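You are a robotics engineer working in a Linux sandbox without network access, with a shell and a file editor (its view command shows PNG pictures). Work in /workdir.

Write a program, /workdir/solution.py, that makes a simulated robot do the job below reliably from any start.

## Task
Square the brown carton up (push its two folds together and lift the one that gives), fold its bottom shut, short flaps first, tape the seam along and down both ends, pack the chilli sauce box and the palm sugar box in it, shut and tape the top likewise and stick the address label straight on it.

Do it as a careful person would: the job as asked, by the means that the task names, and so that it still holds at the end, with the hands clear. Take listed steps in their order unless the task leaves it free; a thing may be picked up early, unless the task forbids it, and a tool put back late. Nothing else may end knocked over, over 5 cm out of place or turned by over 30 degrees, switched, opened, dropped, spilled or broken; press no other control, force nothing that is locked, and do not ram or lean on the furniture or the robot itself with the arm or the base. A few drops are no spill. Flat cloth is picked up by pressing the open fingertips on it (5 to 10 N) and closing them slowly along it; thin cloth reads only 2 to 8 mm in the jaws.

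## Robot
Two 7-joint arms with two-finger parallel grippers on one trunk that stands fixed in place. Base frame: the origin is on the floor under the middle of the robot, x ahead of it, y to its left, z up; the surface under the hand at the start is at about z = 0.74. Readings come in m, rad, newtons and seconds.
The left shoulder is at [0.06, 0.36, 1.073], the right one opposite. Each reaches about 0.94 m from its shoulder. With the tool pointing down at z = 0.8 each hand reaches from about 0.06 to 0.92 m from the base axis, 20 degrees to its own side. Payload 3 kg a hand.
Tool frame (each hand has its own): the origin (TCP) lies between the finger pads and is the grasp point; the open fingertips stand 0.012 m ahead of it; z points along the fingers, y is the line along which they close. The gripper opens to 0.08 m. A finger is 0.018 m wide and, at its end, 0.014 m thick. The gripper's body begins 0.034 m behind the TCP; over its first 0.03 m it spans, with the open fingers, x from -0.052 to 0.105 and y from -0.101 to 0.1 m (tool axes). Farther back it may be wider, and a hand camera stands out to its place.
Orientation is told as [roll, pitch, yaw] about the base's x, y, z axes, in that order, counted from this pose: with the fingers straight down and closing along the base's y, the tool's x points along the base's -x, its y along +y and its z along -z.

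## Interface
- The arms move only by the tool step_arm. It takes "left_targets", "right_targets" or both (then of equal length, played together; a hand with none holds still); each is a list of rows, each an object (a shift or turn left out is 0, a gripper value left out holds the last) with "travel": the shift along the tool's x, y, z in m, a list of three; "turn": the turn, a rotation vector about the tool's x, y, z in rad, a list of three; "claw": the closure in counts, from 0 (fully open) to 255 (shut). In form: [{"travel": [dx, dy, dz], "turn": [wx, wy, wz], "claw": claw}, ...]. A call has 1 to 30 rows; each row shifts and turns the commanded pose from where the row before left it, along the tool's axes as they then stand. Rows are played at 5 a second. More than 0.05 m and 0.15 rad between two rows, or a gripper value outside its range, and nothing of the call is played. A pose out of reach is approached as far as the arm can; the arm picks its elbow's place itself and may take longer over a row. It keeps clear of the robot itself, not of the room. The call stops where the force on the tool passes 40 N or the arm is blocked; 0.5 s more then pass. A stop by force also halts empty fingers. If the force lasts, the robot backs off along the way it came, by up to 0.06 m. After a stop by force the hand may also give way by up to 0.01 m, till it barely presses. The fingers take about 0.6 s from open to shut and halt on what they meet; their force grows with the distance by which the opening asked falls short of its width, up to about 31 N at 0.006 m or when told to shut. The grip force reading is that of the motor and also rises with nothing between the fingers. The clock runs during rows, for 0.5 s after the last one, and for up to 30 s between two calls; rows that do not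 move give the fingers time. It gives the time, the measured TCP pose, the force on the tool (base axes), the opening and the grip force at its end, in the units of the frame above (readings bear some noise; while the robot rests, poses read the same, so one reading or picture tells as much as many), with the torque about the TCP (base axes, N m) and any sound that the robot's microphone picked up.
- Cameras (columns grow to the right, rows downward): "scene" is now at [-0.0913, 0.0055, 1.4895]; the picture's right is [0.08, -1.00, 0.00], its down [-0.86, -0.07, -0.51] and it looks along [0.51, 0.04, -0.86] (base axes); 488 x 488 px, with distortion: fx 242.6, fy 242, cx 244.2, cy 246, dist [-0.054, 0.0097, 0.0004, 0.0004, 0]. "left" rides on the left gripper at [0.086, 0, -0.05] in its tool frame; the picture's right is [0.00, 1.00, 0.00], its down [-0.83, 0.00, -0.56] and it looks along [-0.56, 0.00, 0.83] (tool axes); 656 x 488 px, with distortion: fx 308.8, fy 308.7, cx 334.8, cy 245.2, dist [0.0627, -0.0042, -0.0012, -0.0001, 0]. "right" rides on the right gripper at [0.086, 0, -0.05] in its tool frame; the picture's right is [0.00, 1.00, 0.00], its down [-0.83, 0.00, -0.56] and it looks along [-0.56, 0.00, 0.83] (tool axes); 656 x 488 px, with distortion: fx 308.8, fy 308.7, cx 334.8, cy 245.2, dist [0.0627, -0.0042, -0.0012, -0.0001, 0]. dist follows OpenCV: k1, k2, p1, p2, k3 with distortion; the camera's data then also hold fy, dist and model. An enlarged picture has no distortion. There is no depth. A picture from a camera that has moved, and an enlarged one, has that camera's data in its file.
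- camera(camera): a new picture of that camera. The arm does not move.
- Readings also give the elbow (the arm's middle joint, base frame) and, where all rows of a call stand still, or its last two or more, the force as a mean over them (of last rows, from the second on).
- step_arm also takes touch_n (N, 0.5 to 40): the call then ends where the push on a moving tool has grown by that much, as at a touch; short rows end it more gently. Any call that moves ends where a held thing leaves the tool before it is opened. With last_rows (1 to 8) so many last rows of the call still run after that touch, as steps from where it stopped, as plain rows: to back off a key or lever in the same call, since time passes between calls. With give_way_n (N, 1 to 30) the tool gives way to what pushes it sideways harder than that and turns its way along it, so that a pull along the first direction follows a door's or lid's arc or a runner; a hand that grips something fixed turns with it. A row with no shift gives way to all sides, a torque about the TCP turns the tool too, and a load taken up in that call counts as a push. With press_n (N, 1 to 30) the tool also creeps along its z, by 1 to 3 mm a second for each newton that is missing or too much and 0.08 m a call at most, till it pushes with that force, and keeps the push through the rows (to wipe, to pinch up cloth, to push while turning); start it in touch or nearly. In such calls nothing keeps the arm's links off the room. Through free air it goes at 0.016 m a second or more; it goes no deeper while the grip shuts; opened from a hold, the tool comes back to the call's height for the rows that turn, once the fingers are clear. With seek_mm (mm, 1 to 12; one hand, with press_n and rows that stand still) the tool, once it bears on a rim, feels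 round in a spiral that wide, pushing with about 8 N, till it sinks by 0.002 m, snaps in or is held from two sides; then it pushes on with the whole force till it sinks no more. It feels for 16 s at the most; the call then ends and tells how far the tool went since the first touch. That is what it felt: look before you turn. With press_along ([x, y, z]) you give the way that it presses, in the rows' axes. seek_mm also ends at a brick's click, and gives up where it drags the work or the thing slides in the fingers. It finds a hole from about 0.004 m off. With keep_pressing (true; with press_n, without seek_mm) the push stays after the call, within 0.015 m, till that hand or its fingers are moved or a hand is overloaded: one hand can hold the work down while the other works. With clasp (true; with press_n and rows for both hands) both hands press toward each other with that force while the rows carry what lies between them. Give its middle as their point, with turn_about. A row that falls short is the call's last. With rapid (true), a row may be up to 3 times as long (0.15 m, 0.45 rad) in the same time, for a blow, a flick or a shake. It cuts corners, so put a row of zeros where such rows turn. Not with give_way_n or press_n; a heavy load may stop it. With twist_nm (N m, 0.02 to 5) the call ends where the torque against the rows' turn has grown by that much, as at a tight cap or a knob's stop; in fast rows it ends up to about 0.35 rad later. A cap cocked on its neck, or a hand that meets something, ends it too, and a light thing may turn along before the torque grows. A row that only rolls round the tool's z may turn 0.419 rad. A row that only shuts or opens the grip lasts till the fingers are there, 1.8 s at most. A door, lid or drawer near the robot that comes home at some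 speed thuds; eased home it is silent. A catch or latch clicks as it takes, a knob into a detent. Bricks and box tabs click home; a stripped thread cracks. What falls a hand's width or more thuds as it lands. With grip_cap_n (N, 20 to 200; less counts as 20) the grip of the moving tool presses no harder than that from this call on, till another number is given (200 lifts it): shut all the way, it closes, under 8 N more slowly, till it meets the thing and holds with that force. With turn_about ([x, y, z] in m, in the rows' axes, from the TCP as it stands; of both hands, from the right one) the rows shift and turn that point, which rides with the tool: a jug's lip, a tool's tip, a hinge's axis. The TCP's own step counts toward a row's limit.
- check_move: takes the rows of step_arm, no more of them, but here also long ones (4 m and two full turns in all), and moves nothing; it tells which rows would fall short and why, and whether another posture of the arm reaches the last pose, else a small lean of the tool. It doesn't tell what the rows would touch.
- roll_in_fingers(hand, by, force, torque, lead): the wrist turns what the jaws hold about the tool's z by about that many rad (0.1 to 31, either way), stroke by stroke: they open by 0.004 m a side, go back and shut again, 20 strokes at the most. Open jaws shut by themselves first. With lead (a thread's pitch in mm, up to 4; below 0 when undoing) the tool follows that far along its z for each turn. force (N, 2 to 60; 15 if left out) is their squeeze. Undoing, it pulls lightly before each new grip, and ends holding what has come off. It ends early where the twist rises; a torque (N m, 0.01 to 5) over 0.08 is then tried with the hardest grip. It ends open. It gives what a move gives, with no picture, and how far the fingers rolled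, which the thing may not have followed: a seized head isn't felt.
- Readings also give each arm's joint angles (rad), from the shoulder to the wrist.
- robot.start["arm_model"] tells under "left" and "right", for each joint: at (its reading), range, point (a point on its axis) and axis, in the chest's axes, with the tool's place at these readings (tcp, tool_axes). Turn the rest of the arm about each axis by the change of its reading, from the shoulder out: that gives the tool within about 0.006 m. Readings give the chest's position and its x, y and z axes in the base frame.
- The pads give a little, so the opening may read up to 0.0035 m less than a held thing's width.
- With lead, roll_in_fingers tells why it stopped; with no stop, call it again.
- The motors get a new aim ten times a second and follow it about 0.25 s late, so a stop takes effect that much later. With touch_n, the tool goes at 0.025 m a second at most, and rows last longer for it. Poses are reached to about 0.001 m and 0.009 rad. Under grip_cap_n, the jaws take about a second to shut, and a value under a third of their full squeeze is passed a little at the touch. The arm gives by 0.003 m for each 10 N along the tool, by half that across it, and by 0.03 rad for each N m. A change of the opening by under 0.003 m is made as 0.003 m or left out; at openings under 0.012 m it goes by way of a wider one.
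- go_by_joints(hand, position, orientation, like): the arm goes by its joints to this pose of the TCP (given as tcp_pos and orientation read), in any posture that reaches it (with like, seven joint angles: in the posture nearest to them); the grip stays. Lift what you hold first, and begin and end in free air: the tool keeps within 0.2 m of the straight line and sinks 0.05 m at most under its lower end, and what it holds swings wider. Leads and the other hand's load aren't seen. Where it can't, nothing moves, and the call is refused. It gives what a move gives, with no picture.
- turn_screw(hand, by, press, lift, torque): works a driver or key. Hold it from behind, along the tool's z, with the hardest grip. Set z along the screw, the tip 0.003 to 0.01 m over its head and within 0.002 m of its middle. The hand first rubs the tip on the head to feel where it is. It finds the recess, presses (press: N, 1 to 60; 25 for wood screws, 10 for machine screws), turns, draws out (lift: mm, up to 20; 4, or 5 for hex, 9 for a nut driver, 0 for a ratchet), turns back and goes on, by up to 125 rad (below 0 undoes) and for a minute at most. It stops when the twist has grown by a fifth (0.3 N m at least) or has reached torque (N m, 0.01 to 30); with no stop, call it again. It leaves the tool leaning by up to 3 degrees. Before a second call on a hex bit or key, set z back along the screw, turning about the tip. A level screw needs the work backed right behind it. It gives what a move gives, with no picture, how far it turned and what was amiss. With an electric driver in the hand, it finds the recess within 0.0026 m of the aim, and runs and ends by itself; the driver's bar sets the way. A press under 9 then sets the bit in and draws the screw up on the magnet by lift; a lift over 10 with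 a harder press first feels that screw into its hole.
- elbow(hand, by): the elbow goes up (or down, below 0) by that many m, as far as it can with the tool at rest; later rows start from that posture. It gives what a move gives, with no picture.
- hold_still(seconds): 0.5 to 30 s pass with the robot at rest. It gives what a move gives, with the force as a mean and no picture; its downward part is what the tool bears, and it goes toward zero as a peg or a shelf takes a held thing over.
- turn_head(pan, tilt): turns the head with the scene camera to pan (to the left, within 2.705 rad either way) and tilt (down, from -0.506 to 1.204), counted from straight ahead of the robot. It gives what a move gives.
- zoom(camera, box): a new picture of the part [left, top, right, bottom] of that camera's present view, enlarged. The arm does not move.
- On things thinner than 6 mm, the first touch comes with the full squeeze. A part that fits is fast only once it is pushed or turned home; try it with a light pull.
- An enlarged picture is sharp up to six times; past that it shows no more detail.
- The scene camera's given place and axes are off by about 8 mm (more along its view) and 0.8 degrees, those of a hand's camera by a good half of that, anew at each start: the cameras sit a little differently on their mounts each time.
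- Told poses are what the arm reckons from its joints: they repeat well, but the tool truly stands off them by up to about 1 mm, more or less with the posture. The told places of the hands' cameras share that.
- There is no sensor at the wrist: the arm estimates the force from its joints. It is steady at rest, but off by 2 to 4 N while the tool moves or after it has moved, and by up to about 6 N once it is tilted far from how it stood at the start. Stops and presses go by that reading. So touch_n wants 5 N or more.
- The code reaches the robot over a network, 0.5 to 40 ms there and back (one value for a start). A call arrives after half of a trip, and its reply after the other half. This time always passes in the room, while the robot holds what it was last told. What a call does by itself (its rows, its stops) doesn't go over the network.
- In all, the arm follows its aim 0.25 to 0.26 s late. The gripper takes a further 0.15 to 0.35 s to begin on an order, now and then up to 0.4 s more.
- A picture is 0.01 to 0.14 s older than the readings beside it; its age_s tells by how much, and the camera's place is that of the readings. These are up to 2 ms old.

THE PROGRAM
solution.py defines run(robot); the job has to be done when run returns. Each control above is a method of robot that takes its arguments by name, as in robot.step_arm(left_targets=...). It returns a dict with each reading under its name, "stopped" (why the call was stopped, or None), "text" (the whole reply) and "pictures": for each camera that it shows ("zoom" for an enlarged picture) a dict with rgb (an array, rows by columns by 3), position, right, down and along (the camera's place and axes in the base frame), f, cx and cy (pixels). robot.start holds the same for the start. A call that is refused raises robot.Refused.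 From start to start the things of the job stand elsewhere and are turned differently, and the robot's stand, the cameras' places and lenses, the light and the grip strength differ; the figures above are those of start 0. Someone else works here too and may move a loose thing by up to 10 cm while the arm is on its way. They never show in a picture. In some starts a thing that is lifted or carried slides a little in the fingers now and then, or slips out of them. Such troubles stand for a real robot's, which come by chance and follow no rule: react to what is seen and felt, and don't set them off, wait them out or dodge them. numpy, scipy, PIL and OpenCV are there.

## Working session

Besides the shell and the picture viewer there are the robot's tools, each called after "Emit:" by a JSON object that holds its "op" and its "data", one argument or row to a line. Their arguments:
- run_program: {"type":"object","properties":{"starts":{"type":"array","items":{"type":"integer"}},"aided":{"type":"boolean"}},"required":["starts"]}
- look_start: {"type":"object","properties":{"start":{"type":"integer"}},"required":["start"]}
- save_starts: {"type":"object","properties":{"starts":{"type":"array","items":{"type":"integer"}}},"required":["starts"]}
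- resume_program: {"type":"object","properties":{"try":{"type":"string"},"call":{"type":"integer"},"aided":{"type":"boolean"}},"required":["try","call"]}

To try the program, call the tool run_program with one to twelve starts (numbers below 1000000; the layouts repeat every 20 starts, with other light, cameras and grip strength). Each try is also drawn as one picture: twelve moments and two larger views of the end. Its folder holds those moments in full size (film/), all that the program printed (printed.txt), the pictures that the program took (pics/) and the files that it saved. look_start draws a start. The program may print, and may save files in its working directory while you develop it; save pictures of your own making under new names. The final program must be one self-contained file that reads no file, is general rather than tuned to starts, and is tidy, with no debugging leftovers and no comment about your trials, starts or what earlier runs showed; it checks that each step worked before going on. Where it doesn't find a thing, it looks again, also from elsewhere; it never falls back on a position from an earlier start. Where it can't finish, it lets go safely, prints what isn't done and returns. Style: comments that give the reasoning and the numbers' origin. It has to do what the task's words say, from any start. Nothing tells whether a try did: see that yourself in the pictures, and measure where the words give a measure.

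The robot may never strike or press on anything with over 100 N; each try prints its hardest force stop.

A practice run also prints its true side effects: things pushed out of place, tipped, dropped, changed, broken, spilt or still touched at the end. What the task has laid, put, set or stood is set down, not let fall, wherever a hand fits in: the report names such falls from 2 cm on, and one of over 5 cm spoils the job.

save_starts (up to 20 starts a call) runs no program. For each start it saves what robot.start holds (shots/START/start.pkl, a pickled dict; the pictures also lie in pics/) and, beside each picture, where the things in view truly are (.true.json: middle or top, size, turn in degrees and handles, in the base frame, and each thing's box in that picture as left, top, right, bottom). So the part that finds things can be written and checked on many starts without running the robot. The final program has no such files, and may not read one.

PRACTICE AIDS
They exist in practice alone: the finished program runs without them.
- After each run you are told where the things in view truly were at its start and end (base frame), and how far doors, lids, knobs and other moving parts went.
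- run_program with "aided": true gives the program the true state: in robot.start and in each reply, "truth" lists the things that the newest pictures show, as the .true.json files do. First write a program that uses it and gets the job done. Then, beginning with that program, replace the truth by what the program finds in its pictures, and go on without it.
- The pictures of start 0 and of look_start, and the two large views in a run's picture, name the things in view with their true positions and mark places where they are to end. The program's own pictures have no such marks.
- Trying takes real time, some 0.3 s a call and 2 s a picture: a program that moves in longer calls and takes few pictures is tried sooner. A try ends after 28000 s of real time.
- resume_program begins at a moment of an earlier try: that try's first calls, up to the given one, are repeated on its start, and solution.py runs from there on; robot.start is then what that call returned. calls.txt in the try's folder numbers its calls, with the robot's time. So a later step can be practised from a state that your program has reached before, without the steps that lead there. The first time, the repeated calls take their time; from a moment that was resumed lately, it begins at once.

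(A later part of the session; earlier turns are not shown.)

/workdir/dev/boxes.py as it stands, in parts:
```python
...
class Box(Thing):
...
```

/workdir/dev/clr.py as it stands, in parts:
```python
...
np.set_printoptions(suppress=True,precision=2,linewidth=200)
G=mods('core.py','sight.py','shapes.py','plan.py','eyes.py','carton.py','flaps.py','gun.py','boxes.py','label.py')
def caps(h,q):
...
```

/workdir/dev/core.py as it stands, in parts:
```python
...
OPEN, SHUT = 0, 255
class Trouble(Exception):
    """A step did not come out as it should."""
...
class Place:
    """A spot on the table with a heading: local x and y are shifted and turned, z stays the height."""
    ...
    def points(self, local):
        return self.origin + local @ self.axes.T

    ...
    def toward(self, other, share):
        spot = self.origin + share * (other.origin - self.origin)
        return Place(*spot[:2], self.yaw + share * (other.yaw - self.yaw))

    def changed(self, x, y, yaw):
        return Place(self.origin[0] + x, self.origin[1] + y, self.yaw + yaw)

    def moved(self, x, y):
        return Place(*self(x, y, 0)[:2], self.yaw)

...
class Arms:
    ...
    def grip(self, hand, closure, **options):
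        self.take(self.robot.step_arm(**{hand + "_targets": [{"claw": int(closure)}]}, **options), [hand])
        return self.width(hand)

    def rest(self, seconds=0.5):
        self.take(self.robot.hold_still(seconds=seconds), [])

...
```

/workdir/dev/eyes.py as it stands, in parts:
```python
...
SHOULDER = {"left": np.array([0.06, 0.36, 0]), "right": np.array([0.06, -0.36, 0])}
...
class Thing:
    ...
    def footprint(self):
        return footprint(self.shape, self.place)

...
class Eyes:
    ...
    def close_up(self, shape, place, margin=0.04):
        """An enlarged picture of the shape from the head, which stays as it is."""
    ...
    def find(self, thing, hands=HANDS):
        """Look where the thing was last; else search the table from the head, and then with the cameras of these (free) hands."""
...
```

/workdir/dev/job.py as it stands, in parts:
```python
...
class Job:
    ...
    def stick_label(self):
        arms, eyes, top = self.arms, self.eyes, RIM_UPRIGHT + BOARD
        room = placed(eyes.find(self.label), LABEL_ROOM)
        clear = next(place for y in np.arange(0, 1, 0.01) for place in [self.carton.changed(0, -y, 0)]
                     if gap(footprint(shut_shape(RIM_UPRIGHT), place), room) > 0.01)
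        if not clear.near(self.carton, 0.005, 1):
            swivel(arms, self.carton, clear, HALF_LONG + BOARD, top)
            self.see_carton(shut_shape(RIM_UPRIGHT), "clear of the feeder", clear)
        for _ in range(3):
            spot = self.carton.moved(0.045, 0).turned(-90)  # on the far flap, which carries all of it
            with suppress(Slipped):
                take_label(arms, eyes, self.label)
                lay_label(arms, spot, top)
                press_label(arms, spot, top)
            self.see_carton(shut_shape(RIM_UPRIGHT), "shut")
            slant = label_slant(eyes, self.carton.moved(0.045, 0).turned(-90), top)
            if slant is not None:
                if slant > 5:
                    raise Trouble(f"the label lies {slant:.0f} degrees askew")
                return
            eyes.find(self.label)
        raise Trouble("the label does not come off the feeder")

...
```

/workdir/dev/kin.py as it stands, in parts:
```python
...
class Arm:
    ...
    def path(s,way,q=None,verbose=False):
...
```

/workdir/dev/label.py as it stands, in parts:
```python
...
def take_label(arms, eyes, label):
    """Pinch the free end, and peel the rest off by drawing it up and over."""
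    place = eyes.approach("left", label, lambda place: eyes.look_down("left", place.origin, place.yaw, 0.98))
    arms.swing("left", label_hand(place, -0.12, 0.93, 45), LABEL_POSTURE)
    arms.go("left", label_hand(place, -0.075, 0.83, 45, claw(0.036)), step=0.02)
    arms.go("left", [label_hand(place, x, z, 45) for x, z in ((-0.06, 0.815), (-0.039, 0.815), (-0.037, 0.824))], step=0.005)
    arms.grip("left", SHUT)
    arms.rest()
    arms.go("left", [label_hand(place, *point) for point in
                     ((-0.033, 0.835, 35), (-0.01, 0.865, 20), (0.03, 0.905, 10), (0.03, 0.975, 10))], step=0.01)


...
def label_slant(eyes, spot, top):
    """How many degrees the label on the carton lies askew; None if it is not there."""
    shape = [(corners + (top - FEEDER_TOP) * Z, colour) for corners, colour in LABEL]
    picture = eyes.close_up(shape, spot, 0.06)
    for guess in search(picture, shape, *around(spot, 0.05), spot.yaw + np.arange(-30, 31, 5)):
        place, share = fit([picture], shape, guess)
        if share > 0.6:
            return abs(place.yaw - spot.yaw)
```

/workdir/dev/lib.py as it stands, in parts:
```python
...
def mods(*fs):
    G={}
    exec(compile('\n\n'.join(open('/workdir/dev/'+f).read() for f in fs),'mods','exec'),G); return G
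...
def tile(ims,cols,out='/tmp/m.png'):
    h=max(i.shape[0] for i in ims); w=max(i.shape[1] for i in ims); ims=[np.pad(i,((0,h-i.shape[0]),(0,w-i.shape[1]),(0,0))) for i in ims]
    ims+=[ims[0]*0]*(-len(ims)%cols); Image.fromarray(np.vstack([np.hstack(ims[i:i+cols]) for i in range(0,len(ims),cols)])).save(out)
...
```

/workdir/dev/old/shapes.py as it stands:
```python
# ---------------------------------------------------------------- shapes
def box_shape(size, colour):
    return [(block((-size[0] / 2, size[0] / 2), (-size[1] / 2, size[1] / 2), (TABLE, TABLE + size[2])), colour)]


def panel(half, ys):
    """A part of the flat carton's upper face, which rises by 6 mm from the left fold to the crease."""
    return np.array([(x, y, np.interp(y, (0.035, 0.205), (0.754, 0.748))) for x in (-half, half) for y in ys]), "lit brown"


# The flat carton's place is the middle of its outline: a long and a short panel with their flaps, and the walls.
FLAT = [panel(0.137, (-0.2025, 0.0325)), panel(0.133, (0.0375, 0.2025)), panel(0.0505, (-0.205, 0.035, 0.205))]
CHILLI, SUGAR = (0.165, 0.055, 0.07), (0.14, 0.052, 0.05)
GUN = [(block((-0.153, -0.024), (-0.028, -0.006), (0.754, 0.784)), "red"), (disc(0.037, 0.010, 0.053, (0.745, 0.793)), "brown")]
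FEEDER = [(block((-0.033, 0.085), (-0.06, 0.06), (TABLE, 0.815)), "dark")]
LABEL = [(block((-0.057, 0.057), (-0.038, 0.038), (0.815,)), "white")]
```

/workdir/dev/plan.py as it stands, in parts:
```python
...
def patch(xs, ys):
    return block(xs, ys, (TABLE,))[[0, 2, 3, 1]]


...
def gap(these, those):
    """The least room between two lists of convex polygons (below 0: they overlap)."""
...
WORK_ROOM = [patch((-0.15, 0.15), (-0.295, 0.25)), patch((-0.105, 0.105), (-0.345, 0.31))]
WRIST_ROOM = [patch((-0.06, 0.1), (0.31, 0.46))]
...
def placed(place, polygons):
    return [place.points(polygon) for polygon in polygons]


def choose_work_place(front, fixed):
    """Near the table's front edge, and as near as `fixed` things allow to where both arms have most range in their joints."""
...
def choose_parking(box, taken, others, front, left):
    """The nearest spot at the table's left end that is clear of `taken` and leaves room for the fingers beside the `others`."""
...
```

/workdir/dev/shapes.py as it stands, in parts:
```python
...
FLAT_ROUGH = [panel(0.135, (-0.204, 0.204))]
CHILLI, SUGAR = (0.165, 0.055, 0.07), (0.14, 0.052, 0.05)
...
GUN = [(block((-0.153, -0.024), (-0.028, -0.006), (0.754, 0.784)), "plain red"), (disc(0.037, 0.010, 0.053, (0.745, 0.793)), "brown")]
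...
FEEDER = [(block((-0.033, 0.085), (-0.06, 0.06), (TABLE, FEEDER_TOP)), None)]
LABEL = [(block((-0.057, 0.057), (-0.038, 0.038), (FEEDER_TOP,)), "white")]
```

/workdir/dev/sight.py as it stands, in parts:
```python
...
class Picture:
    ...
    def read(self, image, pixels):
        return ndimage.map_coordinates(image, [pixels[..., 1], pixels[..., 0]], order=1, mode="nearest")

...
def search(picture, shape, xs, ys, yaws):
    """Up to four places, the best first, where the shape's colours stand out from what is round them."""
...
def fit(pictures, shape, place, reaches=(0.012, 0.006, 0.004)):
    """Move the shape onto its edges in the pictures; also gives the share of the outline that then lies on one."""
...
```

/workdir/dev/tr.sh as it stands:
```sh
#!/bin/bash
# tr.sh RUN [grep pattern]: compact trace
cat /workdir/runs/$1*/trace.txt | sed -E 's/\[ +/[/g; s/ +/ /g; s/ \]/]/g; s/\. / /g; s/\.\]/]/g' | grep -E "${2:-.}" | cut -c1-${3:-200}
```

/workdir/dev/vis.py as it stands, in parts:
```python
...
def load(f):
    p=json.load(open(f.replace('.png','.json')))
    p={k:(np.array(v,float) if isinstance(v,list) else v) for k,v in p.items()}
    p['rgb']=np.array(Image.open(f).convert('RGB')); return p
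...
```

View /tmp/m.png

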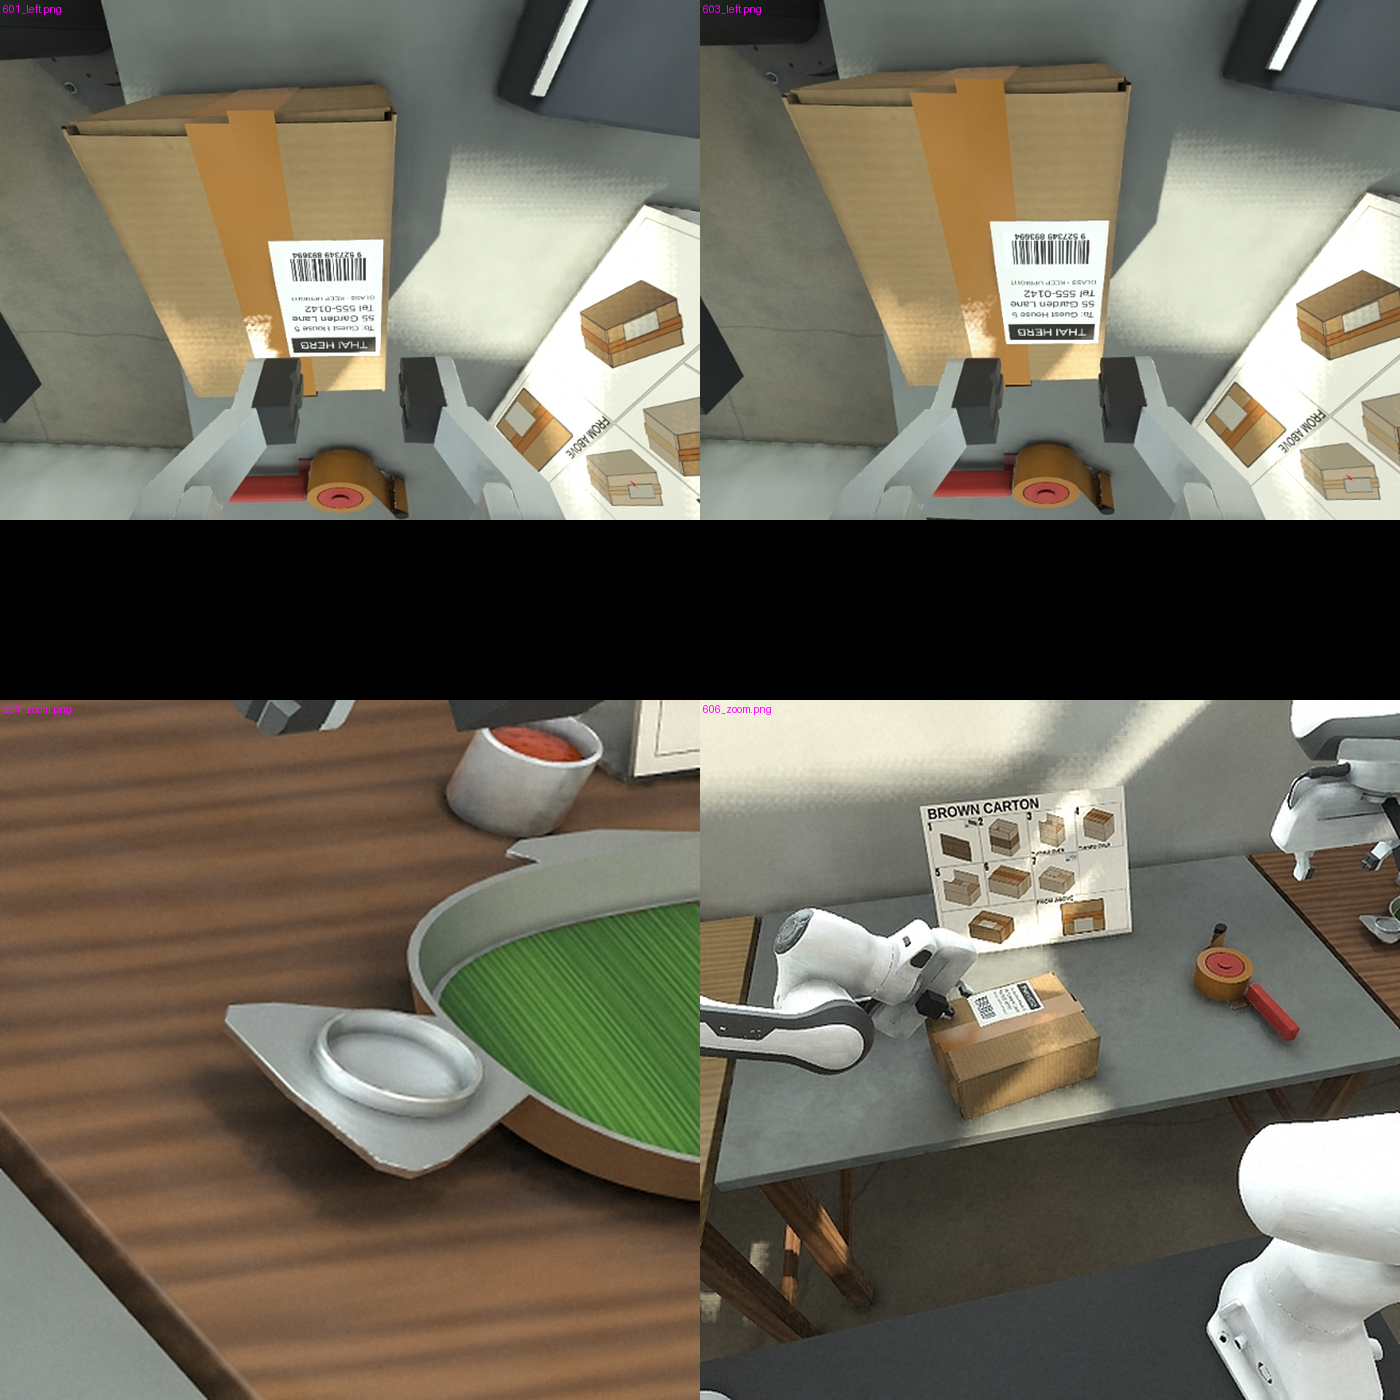

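```bash
cd /workdir/dev; ./tr.sh 095_start204 . 150 | sed -n '/^366 /,/^400 /p' | cut -c1-150; cat tapeset.py
```

```text
366 zoom loc locate:691 scene
# locate shut carton (0.5583, -0.0848, 13.3 deg) err 1.5 -1.7 0.3 skew -1.6 0.83
# STEP 8 tape its top call 366
367 613 go_b grip_gun approach:674 r[0.539 -0.604 1.024] F[-2 -1 -1] w0.0596 q[-0.6 -0.1 0.1 2.5 1.3 0.4 1.4] 
368 614 step grip_gun approach:674 r[0.537 -0.605 0.915] F[-1 -0 -2] w0.0596 q[-0.5 0.1 0.1 2.4 1.7 0.4 0.9] 
369 camera grip_gun approach:674 right
# approach gun (0.6261, -0.5739, 9.1 deg) err -3.9 -0.3 0.1 0.41
370 618 step fetch_gun grip_gun:1082 r[0.534 -0.606 0.81] F[-1 -2 -0] w0.0596 q[-0.6 0.4 0.1 2.3 2 0.4 0.6] 
371 619 step fetch_gun grip_gun:1083 r[0.534 -0.606 0.775] F[-2 -2 -3] w0.0596 q[-0.6 0.5 0.1 2.2 2.1 0.5 0.5] 
372 621 step fetch_gun grip_gun:1083 r[0.534 -0.606 0.774] F[-2 -3 -3] w0.0218 q[-0.6 0.5 0.1 2.2 2.1 0.5 0.5] 
373 623 step strip fetch_gun:1441 r[0.473 -0.608 0.867] F[-0 -1 1] w0.0000 q[-0.5 0.2 0 2.5 0.9 0.3 1.4] stopped in row 6 (right hand): the held thing
374 624 step strip tidy_gun:1445 r[0.474 -0.608 0.867] F[-0 -2 1] w0.0798 q[-0.5 0.2 0 2.5 0.9 0.3 1.4] 
375 626 step tidy_gun withdraw:234 r[0.473 -0.608 1.05] F[1 -1 -0] w0.0798 q[-0.6 -0.3 -0.1 2.5 0.4 0.7 1.9] 
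376 630 go_b tidy_gun withdraw:235 r[0.45 -0.52 1.14] F[0 -0 1] w0.0798 q[-0.3 -0.4 -0.1 2.3 -0 1.2 -0.4] 
377 zoom find guesses:631 scene
378 camera guesses pictures:623 scene
379 zoom find guesses:637 scene
# find gun (0.5700, -0.5786, 9.5 deg) err 0.7 -1.8 -1.5 0.84
380 633 step approach look_down:617 r[0.451 -0.578 1.03] F[2 -2 -0] w0.0798 q[-0.3 -0.2 -0.2 2.5 -0 0.9 -0.5] 
381 camera approach look_down:618 right
# approach gun (0.5689, -0.5777, 10.5 deg) err -0.3 -0.6 -0.5 0.34
382 638 step right_gun move_gun:1109 r[0.517 -0.605 0.819] F[1 1 -2] w0.0518 q[-0.3 0.4 -0.2 2.3 0.1 0.5 -0.8] 
383 640 step right_gun move_gun:1111 r[0.517 -0.604 0.774] F[-1 -1 1] w0.0518 q[-0.4 0.5 -0.1 2.3 0.2 0.4 -0.8] 
384 641 step right_gun move_gun:1111 r[0.516 -0.604 0.774] F[-1 0 0] w0.0218 q[-0.4 0.5 -0.1 2.3 0.2 0.4 -0.8] 
385 644 step right_gun move_gun:1117 r[0.572 -0.599 0.786] F[-0 -1 -4] w0.0218 q[-0.3 0.5 -0.1 2.1 0.1 0.5 -0.7] 
386 645 step right_gun move_gun:1118 r[0.572 -0.598 0.774] F[-2 -2 -3] w0.0218 q[-0.3 0.6 -0.1 2.1 0.2 0.4 -0.7] 
387 646 step strip tidy_gun:1445 r[0.573 -0.598 0.774] F[-1 -3 -1] w0.0799 q[-0.3 0.6 -0.1 2.1 0.2 0.4 -0.7] 
388 648 step tidy_gun withdraw:234 r[0.573 -0.598 1.049] F[-1 -1 -0] w0.0799 q[-0.2 0.1 -0.2 2 0 1 -0.6] 
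389 649 go_b tidy_gun withdraw:235 r[0.449 -0.52 1.14] F[0 -2 1] w0.0799 q[-0.3 -0.4 -0.1 2.3 -0 1.2 -0.4] 
390 zoom find guesses:631 scene
391 camera guesses pictures:623 scene
392 zoom find guesses:637 scene
# find gun (0.6264, -0.5745, 7.3 deg) err 0.1 -2.5 -1.7 0.45
393 zoom loc locate:691 scene
# locate shut carton (0.5585, -0.0851, 13.3 deg) err 1.1 -1.9 0.3 skew -1.6 0.82
394 658 step strip tape_lies:1189 r[0.607 -0.289 0.962] F[-1 -2 0] w0.0799 q[0.1 0.2 0 2.2 0.3 0.9 -1.9] 
395 camera strip tape_lies:1190 right
396 659 step tape_lies withdraw:234 r[0.607 -0.289 1.049] F[-1 -3 0] w0.0799 q[0.1 0.1 0 2.1 0.2 1.1 -1.8] 
397 662 go_b tape_lies withdraw:235 r[0.45 -0.52 1.139] F[0 -2 0] w0.0799 q[-0.3 -0.4 -0 2.3 -0 1.2 -0.4] 
398 663 step strip hold_seam:1010 l[0.536 0.011 0.868] F[-1 -2 10] w0.0599 q[-1.6 -0.6 2.2 2.1 1.3 0.7 -1.6] 
399 664 step strip hold_seam:1012 l[0.536 0.011 0.859] F[-3 -2 16] w0.0594 q[-1.6 -0.6 2.2 2.1 1.3 0.7 -1.7] 
400 667 go_b grip_gun approach:674 r[0.534 -0.603 1.024] F[-1 -1 -2] w0.0799 q[-0.5 -0.1 0 2.5 1.3 0.4 1.4] 
from lib import *
import re
G=mods('core.py','sight.py','shapes.py','plan.py','eyes.py','carton.py'); globals().update({k:v for k,v in G.items() if not k.startswith('__')})
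np.set_printoptions(precision=2,suppress=True,linewidth=200)
ims=[]
for run in sys.argv[1:]:
  for d in sorted(glob.glob('/workdir/runs/'+run+'*')):
    if not glob.glob(d+'/state1.pkl'): continue
    S=pickle.load(open(d+'/state1.pkl','rb')); pics=sorted(glob.glob(d+'/pics/*_right.png'))[1:]; k=0; C=None; rim=RIM_BOTTOM_UP
    for l in open(d+'/trace.txt'):
        m=re.match(r'# locate .*\((.*), (.*), (.*) deg\).*skew (\S+)',l)
        if m: v=list(map(float,m.groups())); C=Sleeve(Place(*v[:3]),v[3])
        if l.startswith('# STEP 5'): rim=RIM_UPRIGHT
        if re.match(r'\d+ camera.* right',l):
            f=pics[k]; k+=1
            if 'tape_lies' in l:
                D=data(f); P=Picture(D,S['mounts']['right'])
                def prof(line):
                    a=np.array([[(x,y,z) for x in(-0.045,-0.011,0.011,0.045)] for y,z in line]); return P.read(P.chroma.sum(2),P.project(C.points(a)))@(-.5,.5,.5,-.5)
                w=prof([(-0.124,rim-z) for z in np.arange(0.004,0.08,0.004)]); t=prof([(y,rim+BOARD) for y in np.arange(-0.115,0.12,0.01)])
                s=lambda w:''.join('#' if abs(x)>.2 else '+' if abs(x)>.12 else '.' for x in w)
                print(d[-8:],f[-13:-10],'top' if rim<.9 else 'bot',s(w),4*np.argmin(np.abs(w[1:])>.12)+4,s(t)); ims.append(cv2.resize(D['rgb'][100:,150:520],None,fx=.7,fy=.7))
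tile(ims,6)
```

```bash
cd /workdir/dev; python3 - <<'E'
s=open('label.py').read()
s=s.replace('''(-0.039, 0.815), (-0.037, 0.824))], step=0.005)
    arms.grip("left", SHUT)
    arms.rest()
''','''(-0.039, 0.815), (-0.034, 0.827))], step=0.005)
    with suppress(Blocked):  # the stiff end may jerk the hand into line with it
        arms.grip("left", SHUT)
    arms.grip("left", SHUT)
''')
a=s.index("    for guess in search(picture")
s=s[:a]+'''    guesses = [spot.changed(x, y, yaw) for x in (0, -0.02, 0.02) for y in (0, -0.02, 0.02) for yaw in (0, -10, 10)]
    place, share = max((fit([picture], shape, guess) for guess in guesses), key=lambda result: result[1])
    return abs(place.yaw - spot.yaw) if share > 0.6 else None
'''
open('label.py','w').write(s)
s=open('job.py').read()
s=s.replace('''            eyes.find(self.label)
        raise''','''            if fit([eyes.close_up(LABEL, self.label.place)], LABEL, self.label.place)[1] < 0.6:
                raise Trouble("the label is neither on the carton nor on the feeder")
        raise''')
open('job.py','w').write(s)
E
grep -n "\.rest(" *.py | grep -v old | head; cat > parkset.py <<'E'
from lib import *
G=mods('core.py','sight.py','shapes.py','plan.py','eyes.py','boxes.py'); globals().update({k:v for k,v in G.items() if not k.startswith('__')})
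L=pickle.load(open('layouts.pkl','rb')); print(L[0].keys())
for i in range(20):
    l=L[i]; lab=Place(*l['label']); gun=Place(*l['gun']); flat=Place(*l['flat'])
    fixed=footprint(FEEDER,lab)+footprint(GUN,gun); w=choose_work_place(l['edge'][0],fixed); goal=w.moved(0,-0.085)
    c,s=Box('c',CHILLI,'red'),Box('s',SUGAR,'yellow'); c.other,s.other=s,c; c.place=Place(*l['chilli']); s.place=Place(*l['sugar'])
    way=[footprint(FLAT_ROUGH,flat.toward(goal,sh))[0] for sh in np.linspace(0,1,5)]; o=''
    for box,room in((s,WORK_ROOM),(c,WORK_ROOM+WRIST_ROOM)):
        taken=placed(w,room)+way
        if gap(box.footprint(),taken)<.005:
            others=fixed+footprint(LABEL,lab)+box.other.footprint(); box.place=choose_parking(box,taken,others,*l['edge'][:2])
            o+=' %s %s gaps %.3f %.3f r %.2f'%(box.name,box.place,gap(box.footprint(),taken),gap(box.footprint(),others),np.linalg.norm(box.place.origin-SHOULDER['left']))
    print(i,w,o)
E
python3 parkset.py
```

```text
dict_keys(['flat', 'chilli', 'sugar', 'label', 'gun', 'edge', 'leaflet'])
0 (0.4500, -0.0800, 15.0 deg)  c (0.6250, 0.3800, -30.0 deg) gaps 0.110 0.025 r 0.57
1 (0.5150, -0.0800, 15.0 deg)  c (0.6900, 0.3800, -30.0 deg) gaps 0.110 0.032 r 0.63
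2 (0.5950, -0.0800, 15.0 deg)  s (0.5600, 0.3500, 0.0 deg) gaps 0.077 0.055 r 0.50 c (0.7250, 0.3050, -60.0 deg) gaps 0.068 0.030 r 0.67
3 (0.5550, -0.0800, 15.0 deg)  s (0.5950, 0.2950, -30.0 deg) gaps 0.025 0.079 r 0.54 c (0.7450, 0.2950, -30.0 deg) gaps 0.099 0.021 r 0.69
4 (0.5450, -0.0800, 15.0 deg)  s (0.5850, 0.2950, -30.0 deg) gaps 0.025 0.088 r 0.53 c (0.7350, 0.2950, -30.0 deg) gaps 0.099 0.021 r 0.68
5 (0.5450, -0.0800, 15.0 deg)  s (0.6150, 0.2850, -30.0 deg) gaps 0.032 0.032 r 0.56 c (0.7500, 0.3300, -30.0 deg) gaps 0.126 0.050 r 0.69
6 (0.6050, -0.0900, 20.0 deg)  s (0.6150, 0.2900, -30.0 deg) gaps 0.028 0.052 r 0.56 c (0.8100, 0.3050, 0.0 deg) gaps 0.091 0.033 r 0.75
7 (0.5000, -0.0400, 15.0 deg)  s (0.5250, 0.3450, -30.0 deg) gaps 0.026 0.032 r 0.47 c (0.6300, 0.4200, 0.0 deg) gaps 0.058 0.026 r 0.57
8 (0.5000, -0.0400, 15.0 deg)  s (0.5250, 0.3450, -30.0 deg) gaps 0.026 0.034 r 0.47 c (0.6600, 0.4050, 0.0 deg) gaps 0.083 0.028 r 0.60
9 (0.4950, -0.0800, 15.0 deg)  s (0.5350, 0.2950, -30.0 deg) gaps 0.025 0.088 r 0.48 c (0.6850, 0.2950, -30.0 deg) gaps 0.099 0.021 r 0.63
10 (0.5250, -0.0800, 15.0 deg)  s (0.7150, 0.1500, -30.0 deg) gaps 0.025 0.027 r 0.69 c (0.6550, 0.1200, -60.0 deg) gaps -0.021 -0.018 r 0.64
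11 (0.5450, -0.0800, 15.0 deg)  s (0.6900, 0.2100, -60.0 deg) gaps 0.035 0.073 r 0.65 c (0.7500, 0.1200, 0.0 deg) gaps 0.013 -0.011 r 0.73
12 (0.4350, -0.0800, 15.0 deg)  s (0.5650, 0.2150, -60.0 deg) gaps 0.024 0.025 r 0.53 c (0.6400, 0.2450, -60.0 deg) gaps 0.103 0.026 r 0.59
13 (0.4950, -0.0800, 15.0 deg)  s (0.6100, 0.2600, 0.0 deg) gaps 0.020 0.034 r 0.56 c (0.6700, 0.2300, 0.0 deg) gaps 0.012 -0.023 r 0.62
14 (0.5000, -0.0800, 15.0 deg)  s (0.6450, 0.1950, -60.0 deg) gaps 0.027 0.026 r 0.61 c (0.6900, 0.2550, -30.0 deg) gaps 0.075 -0.011 r 0.64
15 (0.5250, -0.0800, 15.0 deg)  s (0.6400, 0.2550, -30.0 deg) gaps 0.028 0.104 r 0.59 c (0.7300, 0.1500, 0.0 deg) gaps 0.021 0.011 r 0.70
16 (0.4950, -0.0900, 20.0 deg)  s (0.5950, 0.2300, -60.0 deg) gaps 0.029 0.040 r 0.55 c (0.7000, 0.2300, -60.0 deg) gaps 0.119 0.016 r 0.65
17 (0.4850, -0.1600, 20.0 deg)  c (0.5550, 0.2600, 0.0 deg) gaps 0.022 0.021 r 0.50
18 (0.4450, -0.0800, 15.0 deg)  c (0.6500, 0.1900, 15.0 deg) gaps 0.035 0.009 r 0.61
19 (0.4550, -0.2300, 20.0 deg)  c (0.6300, 0.1600, -30.0 deg) gaps 0.119 0.027 r 0.60
```

```bash
cd /workdir/dev; sed 's/+footprint(LABEL,lab)//' parkset.py > /tmp/p2.py; cp /tmp/p2.py p2.py; python3 p2.py | sed -n '12,21p'; rm p2.py; python3 - <<'E'
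import pickle
L=pickle.load(open('/workdir/dev/layouts.pkl','rb')); E=pickle.load(open('/workdir/dev/edges.pkl','rb'))
for i in (10,11,13,14,15,16,18): print(i,L[i],E[i])
E
grep -h "calibrate" /workdir/runs/09[05]*/trace.txt | grep '^#' | cut -c1-120
```

```text
10 (0.5250, -0.0800, 15.0 deg)  s (0.7150, 0.1500, -30.0 deg) gaps 0.025 0.027 r 0.69 c (0.6550, 0.1200, -60.0 deg) gaps -0.021 -0.018 r 0.64
11 (0.5450, -0.0800, 15.0 deg)  s (0.6900, 0.2100, -60.0 deg) gaps 0.035 0.073 r 0.65 c (0.7500, 0.1200, 0.0 deg) gaps 0.013 -0.011 r 0.73
12 (0.4350, -0.0800, 15.0 deg)  s (0.5650, 0.2150, -60.0 deg) gaps 0.024 0.032 r 0.53 c (0.6400, 0.2450, -60.0 deg) gaps 0.103 0.026 r 0.59
13 (0.4950, -0.0800, 15.0 deg)  s (0.6100, 0.2600, 0.0 deg) gaps 0.020 0.034 r 0.56 c (0.6700, 0.2300, 0.0 deg) gaps 0.012 -0.023 r 0.62
14 (0.5000, -0.0800, 15.0 deg)  s (0.6450, 0.1950, -60.0 deg) gaps 0.027 0.026 r 0.61 c (0.6900, 0.2550, -30.0 deg) gaps 0.075 -0.011 r 0.64
15 (0.5250, -0.0800, 15.0 deg)  s (0.6400, 0.2550, -30.0 deg) gaps 0.028 0.104 r 0.59 c (0.7000, 0.1050, -90.0 deg) gaps 0.017 0.010 r 0.69
16 (0.4950, -0.0900, 20.0 deg)  s (0.6100, 0.2150, -60.0 deg) gaps 0.035 0.031 r 0.57 c (0.7000, 0.2300, -60.0 deg) gaps 0.119 0.016 r 0.65
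17 (0.4850, -0.1600, 20.0 deg)  c (0.5550, 0.2600, 0.0 deg) gaps 0.022 0.021 r 0.50
18 (0.4450, -0.0800, 15.0 deg)  c (0.6500, 0.1900, 15.0 deg) gaps 0.035 0.009 r 0.61
19 (0.4550, -0.2300, 20.0 deg)  c (0.6300, 0.1600, -30.0 deg) gaps 0.119 0.027 r 0.60
10 {'flat': (0.605, -0.245, 0.0), 'chilli': (0.55, -0.04, 2.0), 'sugar': (0.616, 0.131, -1.0), 'label': (0.725, 0.005, 0.0), 'gun': (np.float64(0.6032775053477827), np.float64(-0.6938320704059152), np.float64(8.880303388031091)), 'edge': (0.39, 0.25), 'leaflet': None} (np.float64(0.39400000000000024), np.float64(0.256))
11 {'flat': (0.553, -0.16, 14.0), 'chilli': (0.554, 0.027, -5.0), 'sugar': (0.564, 0.216, -96.0), 'label': (0.763, 0.015, 16.0), 'gun': (np.float64(0.6934304980533215), np.float64(-0.6719411452456518), np.float64(1.3034496789663828)), 'edge': (0.41, 0.31), 'leaflet': (0.958, -0.31, 15.0)} (np.float64(0.41800000000000026), np.float64(0.316))
13 {'flat': (0.564, -0.193, -9.0), 'chilli': (0.487, -0.001, 8.0), 'sugar': (0.556, 0.196, 94.0), 'label': (0.651, 0.131, 13.0), 'gun': (np.float64(0.5903912330689197), np.float64(-0.6937819025098436), np.float64(3.970918488163833)), 'edge': (0.36, 0.3), 'leaflet': None} (np.float64(0.3620000000000002), np.float64(0.302))
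14 {'flat': (0.586, -0.182, -15.0), 'chilli': (0.514, 0.034, 23.0), 'sugar': (0.476, 0.191, -138.0), 'label': (0.704, 0.042, -14.0), 'gun': (np.float64(0.5873756005830273), np.float64(-0.6501053346728212), np.float64(-16.29667955533307)), 'edge': (0.35, 0.31), 'leaflet': None} (np.float64(0.3520000000000002), np.float64(0.32))
15 {'flat': (0.562, -0.206, 11.0), 'chilli': (0.552, 0.006, 30.0), 'sugar': (0.58, 0.244, -138.0), 'label': (0.791, 0.052, 0.0), 'gun': (0.636, -0.573, 13.0), 'edge': (0.39, 0.34), 'leaflet': None} (np.float64(0.41800000000000026), np.float64(0.338))
16 {'flat': (0.508, -0.203, 13.0), 'chilli': (0.466, 0.046, 4.0), 'sugar': (0.532, 0.141, -6.0), 'label': (0.684, 0.076, -33.0), 'gun': (0.653, -0.632, 28.0), 'edge': (0.36, 0.33), 'leaflet': None} (np.float64(0.3740000000000002), np.float64(0.336))
18 {'flat': (0.559, -0.166, -28.0), 'chilli': (0.46, 0.091, -13.0), 'sugar': (0.57, 0.27, -123.0), 'label': (0.625, 0.055, 7.0), 'gun': (0.621, -0.54, 2.0), 'edge': (0.31, 0.38), 'leaflet': (0.867, -0.207, 10.0)} (np.float64(0.31400000000000017), np.float64(0.378))
# calibrate carton (0.4632, -0.1174, 21.6 deg) err 0.6 -1.9 -0.4 edges 0.318 0.470
# calibrate carton (0.6046, -0.2310, -0.2 deg) err -0.4 -1.0 -0.2 edges 0.418 0.370
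# calibrate carton (0.6767, -0.2917, -23.4 deg) err -1.2 0.1 -0.4 edges 0.468 0.372
# calibrate carton (0.6034, -0.3303, 0.2 deg) err -1.6 -0.3 0.2 edges 0.416 0.270
# calibrate carton (0.5866, -0.3166, 13.9 deg) err -0.7 1.1 -0.1 edges 0.366 0.272
# calibrate carton (0.5318, -0.3475, 11.7 deg) err -1.0 -0.1 -0.3 edges 0.316 0.270
# calibrate carton (0.4627, -0.1174, 21.8 deg) err 0.2 -1.7 -0.2 edges 0.318 0.470
# calibrate carton (0.6052, -0.2309, -0.4 deg) err 0.2 -0.9 -0.4 edges 0.416 0.370
# calibrate carton (0.6767, -0.2915, -23.2 deg) err -1.3 0.3 -0.2 edges 0.466 0.372
# calibrate carton (0.5735, -0.2429, 14.1 deg) err -0.1 -0.4 0.1 edges 0.416 0.320
# calibrate carton (0.4432, -0.2920, -6.4 deg) err -0.3 -0.7 0.6 edges 0.318 0.320
# calibrate carton (0.5637, -0.2632, -15.2 deg) err -0.5 0.8 -0.2 edges 0.366 0.322
# calibrate carton (0.5177, -0.2411, -28.5 deg) err -1.2 -0.7 -0.5 edges 0.316 0.372
# calibrate carton (0.5316, -0.3475, 11.3 deg) err -1.2 -0.1 -0.7 edges 0.318 0.270
```

```bash
cd /workdir/dev; cat > parkset.py <<'E'
from lib import *
G=mods('core.py','sight.py','shapes.py','plan.py','eyes.py','boxes.py'); globals().update({k:v for k,v in G.items() if not k.startswith('__')})
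L=pickle.load(open('layouts.pkl','rb')); E=pickle.load(open('edges.pkl','rb'))
def choose2(box, taken, others, front, left):
    def cost(place):
        foot, fingers = footprint(box.shape, place), [place.points(patch((-0.02, 0.02), (-0.06, 0.06)))]
        room = min(gap(foot, taken + others), gap(fingers, others) + 0.01, foot[0][:, 0].min() - front+0.01, left - foot[0][:, 1].max()+0.01)
        return np.linalg.norm(place.origin - box.place.origin) + 0.001 * abs(place.yaw + 45) + 20 * max(0.025 - room, 0)
    return min((P for x in np.arange(0.04, 0.5, 0.015) for y in np.arange(0.04, 0.25, 0.015)
                for yaw in (-90, -60, -30, 0, 15) for P in[Place(front + x, left - y, yaw)] if np.linalg.norm(P.origin-SHOULDER['left'])<0.77), key=cost)
def one(i):
    l=L[i]; lab=Place(*l['label']); gun=Place(*l['gun']); flat=Place(*l['flat']); e=(E[i][0],E[i][1]+0.005)
    fixed=footprint(FEEDER,lab)+footprint(GUN,gun); w=choose_work_place(e[0],fixed); goal=w.moved(0,-0.085)
    c,s=Box('c',CHILLI,'red'),Box('s',SUGAR,'yellow'); c.other,s.other=s,c; c.place=Place(*l['chilli']); s.place=Place(*l['sugar'])
    way=[footprint(FLAT_ROUGH,flat.toward(goal,sh))[0] for sh in np.linspace(0,1,5)]; o=''; fixed=fixed+footprint(LABEL,lab)
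    im=np.full((330,480,3),255,np.uint8); px=lambda P:np.int32(np.column_stack([(e[1]+.03-P[:,1])*500,(e[0]+.62-P[:,0])*500]))
    def dr(ps,col,t=1): [cv2.polylines(im,[px(p)],True,col,t) for p in ps]
    dr([patch((e[0],e[0]+.6),(e[1]-1.2,e[1]))],(0,0,0)); dr(fixed,(0,0,255)); dr(placed(w,WORK_ROOM+WRIST_ROOM),(0,160,0)); dr(way,(200,150,100)); dr(c.footprint(),(255,0,0)); dr(s.footprint(),(200,200,0))
    tc,ts=placed(w,WORK_ROOM+WRIST_ROOM)+way,placed(w,WORK_ROOM)+way
    if MODE:
        cs=c.place if gap(c.footprint(),tc)>=.005 else choose2(c,tc,fixed,*e); ts=ts+footprint(c.shape,cs)
    for box,taken in((s,ts),(c,tc)):
        if gap(box.footprint(),taken)<.005:
            others=fixed+box.other.footprint(); box.place=choose2(box,taken,others,*e)
            o+=' %s %s gaps %.3f %.3f r %.2f'%(box.name,box.place,gap(box.footprint(),taken),gap(box.footprint(),others),np.linalg.norm(box.place.origin-SHOULDER['left']))
    dr(c.footprint(),(255,0,0),3); dr(s.footprint(),(200,200,0),3); cv2.putText(im,str(i),(5,25),0,.8,(0,0,0))
    return '%d %s %s'%(i,w,o),im
MODE=int(sys.argv[1]); from multiprocessing import Pool
R=Pool(2).map(one,[2,3,6,10,11,13,14,15,16,18,12,7]); print(*[r[0] for r in R],sep='\n'); tile([r[1] for r in R],3)
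E
python3 parkset.py 0; python3 parkset.py 1
```

```text
2 (0.6010, -0.0800, 15.0 deg)  s (0.5210, 0.3330, -90.0 deg) gaps 0.035 0.045 r 0.46 c (0.7010, 0.2880, -60.0 deg) gaps 0.034 0.031 r 0.65
3 (0.5710, -0.1100, 20.0 deg)  s (0.5660, 0.2790, -30.0 deg) gaps 0.029 0.086 r 0.51 c (0.7010, 0.2940, -30.0 deg) gaps 0.086 0.027 r 0.64
6 (0.6130, -0.1100, 20.0 deg)  s (0.6080, 0.2760, -30.0 deg) gaps 0.026 0.051 r 0.55 c (0.8030, 0.3060, -30.0 deg) gaps 0.147 0.047 r 0.74
10 (0.5290, -0.0900, 15.0 deg)  s (0.7190, 0.1610, -30.0 deg) gaps 0.031 0.038 r 0.69 c (0.8090, 0.2210, 0.0 deg) gaps 0.114 0.006 r 0.76
11 (0.5530, -0.0800, 15.0 deg)  s (0.6830, 0.2210, -60.0 deg) gaps 0.027 0.086 r 0.64 c (0.8030, 0.2210, -60.0 deg) gaps 0.130 0.040 r 0.76
13 (0.4970, -0.0800, 15.0 deg)  s (0.6270, 0.2670, 0.0 deg) gaps 0.036 0.037 r 0.57 c (0.8070, 0.1920, -60.0 deg) gaps 0.142 0.039 r 0.77
14 (0.5020, -0.0800, 15.0 deg)  s (0.6320, 0.2250, -60.0 deg) gaps 0.029 0.058 r 0.59 c (0.7670, 0.1950, -60.0 deg) gaps 0.108 0.025 r 0.73
15 (0.5530, -0.0800, 15.0 deg)  s (0.6680, 0.2430, -60.0 deg) gaps 0.025 0.088 r 0.62 c (0.8030, 0.2280, -60.0 deg) gaps 0.133 0.031 r 0.75
16 (0.5090, -0.1300, 20.0 deg)  s (0.5640, 0.2260, -30.0 deg) gaps 0.030 0.054 r 0.52 c (0.6990, 0.2410, -30.0 deg) gaps 0.113 0.027 r 0.65
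18 (0.4490, -0.0900, 15.0 deg)  c (0.6990, 0.2080, -30.0 deg) gaps 0.091 0.032 r 0.66
12 (0.4470, -0.0900, 15.0 deg)  s (0.5620, 0.2350, -60.0 deg) gaps 0.026 0.044 r 0.52 c (0.6970, 0.2200, -60.0 deg) gaps 0.134 0.028 r 0.65
7 (0.5060, -0.0400, 15.0 deg)  s (0.5160, 0.3550, -30.0 deg) gaps 0.028 0.045 r 0.46 c (0.6210, 0.4300, 0.0 deg) gaps 0.046 0.026 r 0.57
2 (0.6010, -0.0800, 15.0 deg)  s (0.5210, 0.3330, -90.0 deg) gaps 0.035 0.045 r 0.46 c (0.7010, 0.2880, -60.0 deg) gaps 0.034 0.031 r 0.65
3 (0.5710, -0.1100, 20.0 deg)  s (0.4760, 0.2940, -90.0 deg) gaps 0.027 0.132 r 0.42 c (0.6410, 0.2640, -60.0 deg) gaps 0.029 0.029 r 0.59
6 (0.6130, -0.1100, 20.0 deg)  s (0.6080, 0.2760, -30.0 deg) gaps 0.026 0.051 r 0.55 c (0.8030, 0.3060, -30.0 deg) gaps 0.147 0.047 r 0.74
10 (0.5290, -0.0900, 15.0 deg)  s (0.8090, 0.1910, -30.0 deg) gaps 0.010 0.083 r 0.77 c (0.6890, 0.1610, -90.0 deg) gaps 0.022 0.013 r 0.66
11 (0.5530, -0.0800, 15.0 deg)  s (0.7880, 0.2210, -60.0 deg) gaps 0.026 0.057 r 0.74 c (0.6830, 0.2060, -60.0 deg) gaps 0.018 0.045 r 0.64
13 (0.4970, -0.0800, 15.0 deg)  s (0.6270, 0.2670, 0.0 deg) gaps 0.036 0.037 r 0.57 c (0.8070, 0.1920, -60.0 deg) gaps 0.142 0.039 r 0.77
14 (0.5020, -0.0800, 15.0 deg)  s (0.4370, 0.2700, 15.0 deg) gaps 0.019 0.184 r 0.39 c (0.6470, 0.2100, -60.0 deg) gaps 0.033 0.025 r 0.61
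15 (0.5530, -0.0800, 15.0 deg)  s (0.5330, 0.3030, 0.0 deg) gaps 0.030 0.165 r 0.48 c (0.6980, 0.2130, -60.0 deg) gaps 0.035 0.030 r 0.65
16 (0.5090, -0.1300, 20.0 deg)  s (0.6690, 0.2410, -60.0 deg) gaps 0.024 0.024 r 0.62 c (0.8040, 0.1660, -60.0 deg) gaps 0.187 0.026 r 0.77
18 (0.4490, -0.0900, 15.0 deg)  s (0.6390, 0.2830, -60.0 deg) gaps 0.028 0.090 r 0.58 c (0.5640, 0.2230, -60.0 deg) gaps 0.019 0.027 r 0.52
12 (0.4470, -0.0900, 15.0 deg)  s (0.6520, 0.2350, -60.0 deg) gaps 0.024 0.031 r 0.61 c (0.7870, 0.1600, -60.0 deg) gaps 0.195 0.026 r 0.75
7 (0.5060, -0.0400, 15.0 deg)  s (0.4410, 0.3700, -60.0 deg) gaps 0.029 0.110 r 0.38 c (0.6060, 0.4150, 0.0 deg) gaps 0.028 0.049 r 0.55
```

View /tmp/m.png

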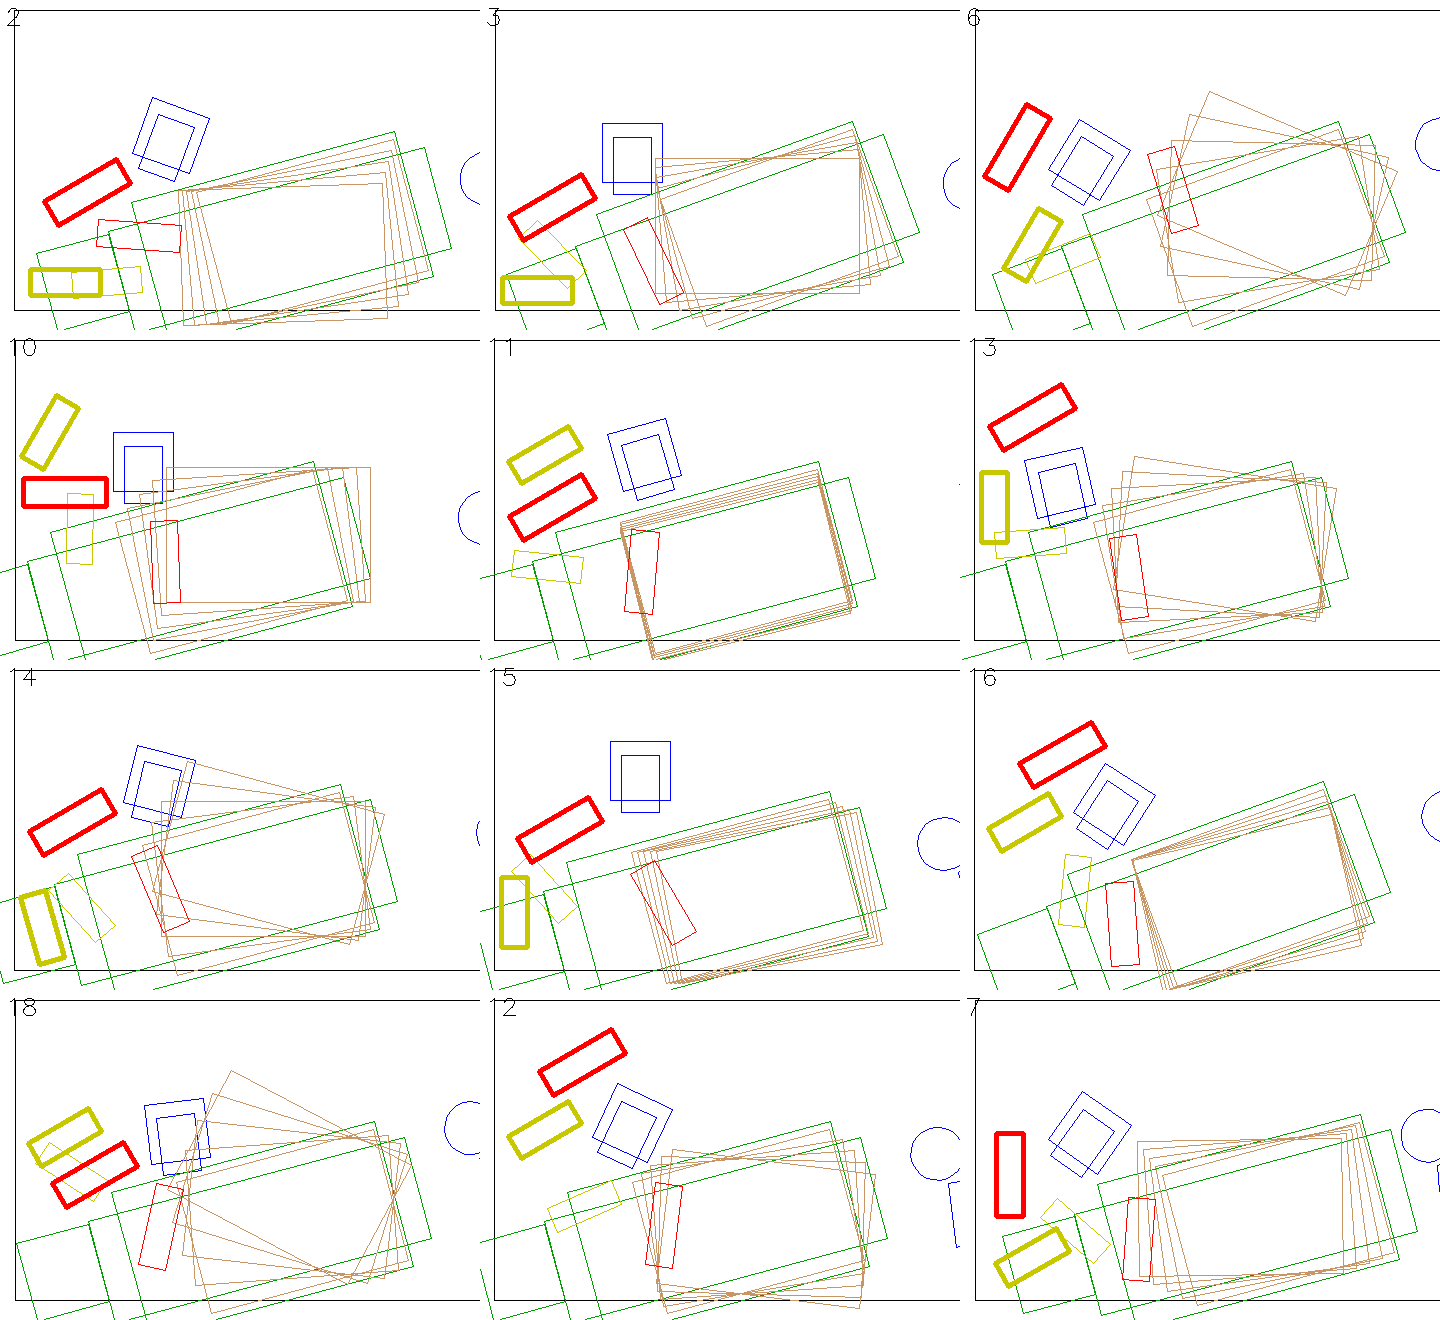

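```bash
cd /workdir/dev; cat > /tmp/v.py <<'E'
import sys; sys.path.insert(0,'/workdir/dev')
from lib import *
G=mods('core.py','sight.py','shapes.py','plan.py','eyes.py','boxes.py'); globals().update({k:v for k,v in G.items() if not k.startswith('__')})
L=pickle.load(open('/workdir/dev/layouts.pkl','rb')); E=pickle.load(open('/workdir/dev/edges.pkl','rb'))
for i in range(20):
    l=L[i]; lab=Place(*l['label']); gun=Place(*l['gun']); fixed=footprint(FEEDER,lab)+footprint(GUN,gun); lb=footprint(LABEL,lab)
    w=choose_work_place(E[i][0],fixed); w2=choose_work_place(E[i][0],fixed+lb); R=lambda w:placed(w,WORK_ROOM+WRIST_ROOM)
    print(i,w,'%.3f %.3f'%(gap(R(w),fixed),gap(R(w),lb)),w2,'%.3f'%gap(R(w2),fixed+lb))
E
python3 /tmp/v.py
```

```text
0 (0.4460, -0.0800, 15.0 deg) 0.043 0.047 (0.4460, -0.0800, 15.0 deg) 0.043
1 (0.5290, -0.0800, 15.0 deg) 0.015 0.001 (0.5290, -0.0800, 20.0 deg) 0.022
2 (0.6010, -0.0800, 15.0 deg) 0.025 0.018 (0.6010, -0.0800, 15.0 deg) 0.018
3 (0.5710, -0.1100, 20.0 deg) 0.017 0.002 (0.5710, -0.1500, 20.0 deg) 0.015
4 (0.5550, -0.0800, 15.0 deg) 0.015 -0.003 (0.5550, -0.1100, 20.0 deg) 0.017
5 (0.5450, -0.0800, 15.0 deg) 0.037 0.020 (0.5450, -0.0800, 15.0 deg) 0.020
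6 (0.6130, -0.1100, 20.0 deg) 0.015 0.017 (0.6130, -0.1100, 20.0 deg) 0.015
7 (0.5060, -0.0400, 15.0 deg) 0.016 0.034 (0.5060, -0.0400, 15.0 deg) 0.016
8 (0.5000, -0.0400, 15.0 deg) 0.022 0.008 (0.4850, -0.0500, 15.0 deg) 0.016
9 (0.5090, -0.1000, 15.0 deg) 0.016 -0.001 (0.5090, -0.1200, 20.0 deg) 0.016
10 (0.5290, -0.0900, 15.0 deg) 0.017 -0.001 (0.5290, -0.1500, 15.0 deg) 0.015
11 (0.5530, -0.0800, 15.0 deg) 0.043 0.020 (0.5530, -0.0800, 15.0 deg) 0.020
12 (0.4470, -0.0900, 15.0 deg) 0.016 0.012 (0.4470, -0.0800, 20.0 deg) 0.018
13 (0.4970, -0.0800, 15.0 deg) 0.018 -0.005 (0.4970, -0.1100, 20.0 deg) 0.016
14 (0.5020, -0.0800, 15.0 deg) 0.019 0.008 (0.4870, -0.0800, 15.0 deg) 0.023
15 (0.5530, -0.0800, 15.0 deg) 0.067 0.049 (0.5530, -0.0800, 15.0 deg) 0.049
16 (0.5090, -0.1300, 20.0 deg) 0.017 0.020 (0.5090, -0.1300, 20.0 deg) 0.017
17 (0.4930, -0.1800, 20.0 deg) 0.016 -0.007 (0.4930, -0.2400, 20.0 deg) 0.014
18 (0.4490, -0.0900, 15.0 deg) 0.017 -0.004 (0.4490, -0.1300, 20.0 deg) 0.015
19 (0.4470, -0.2300, 20.0 deg) -0.012 -0.029 (0.4470, -0.2400, 20.0 deg) -0.025
```

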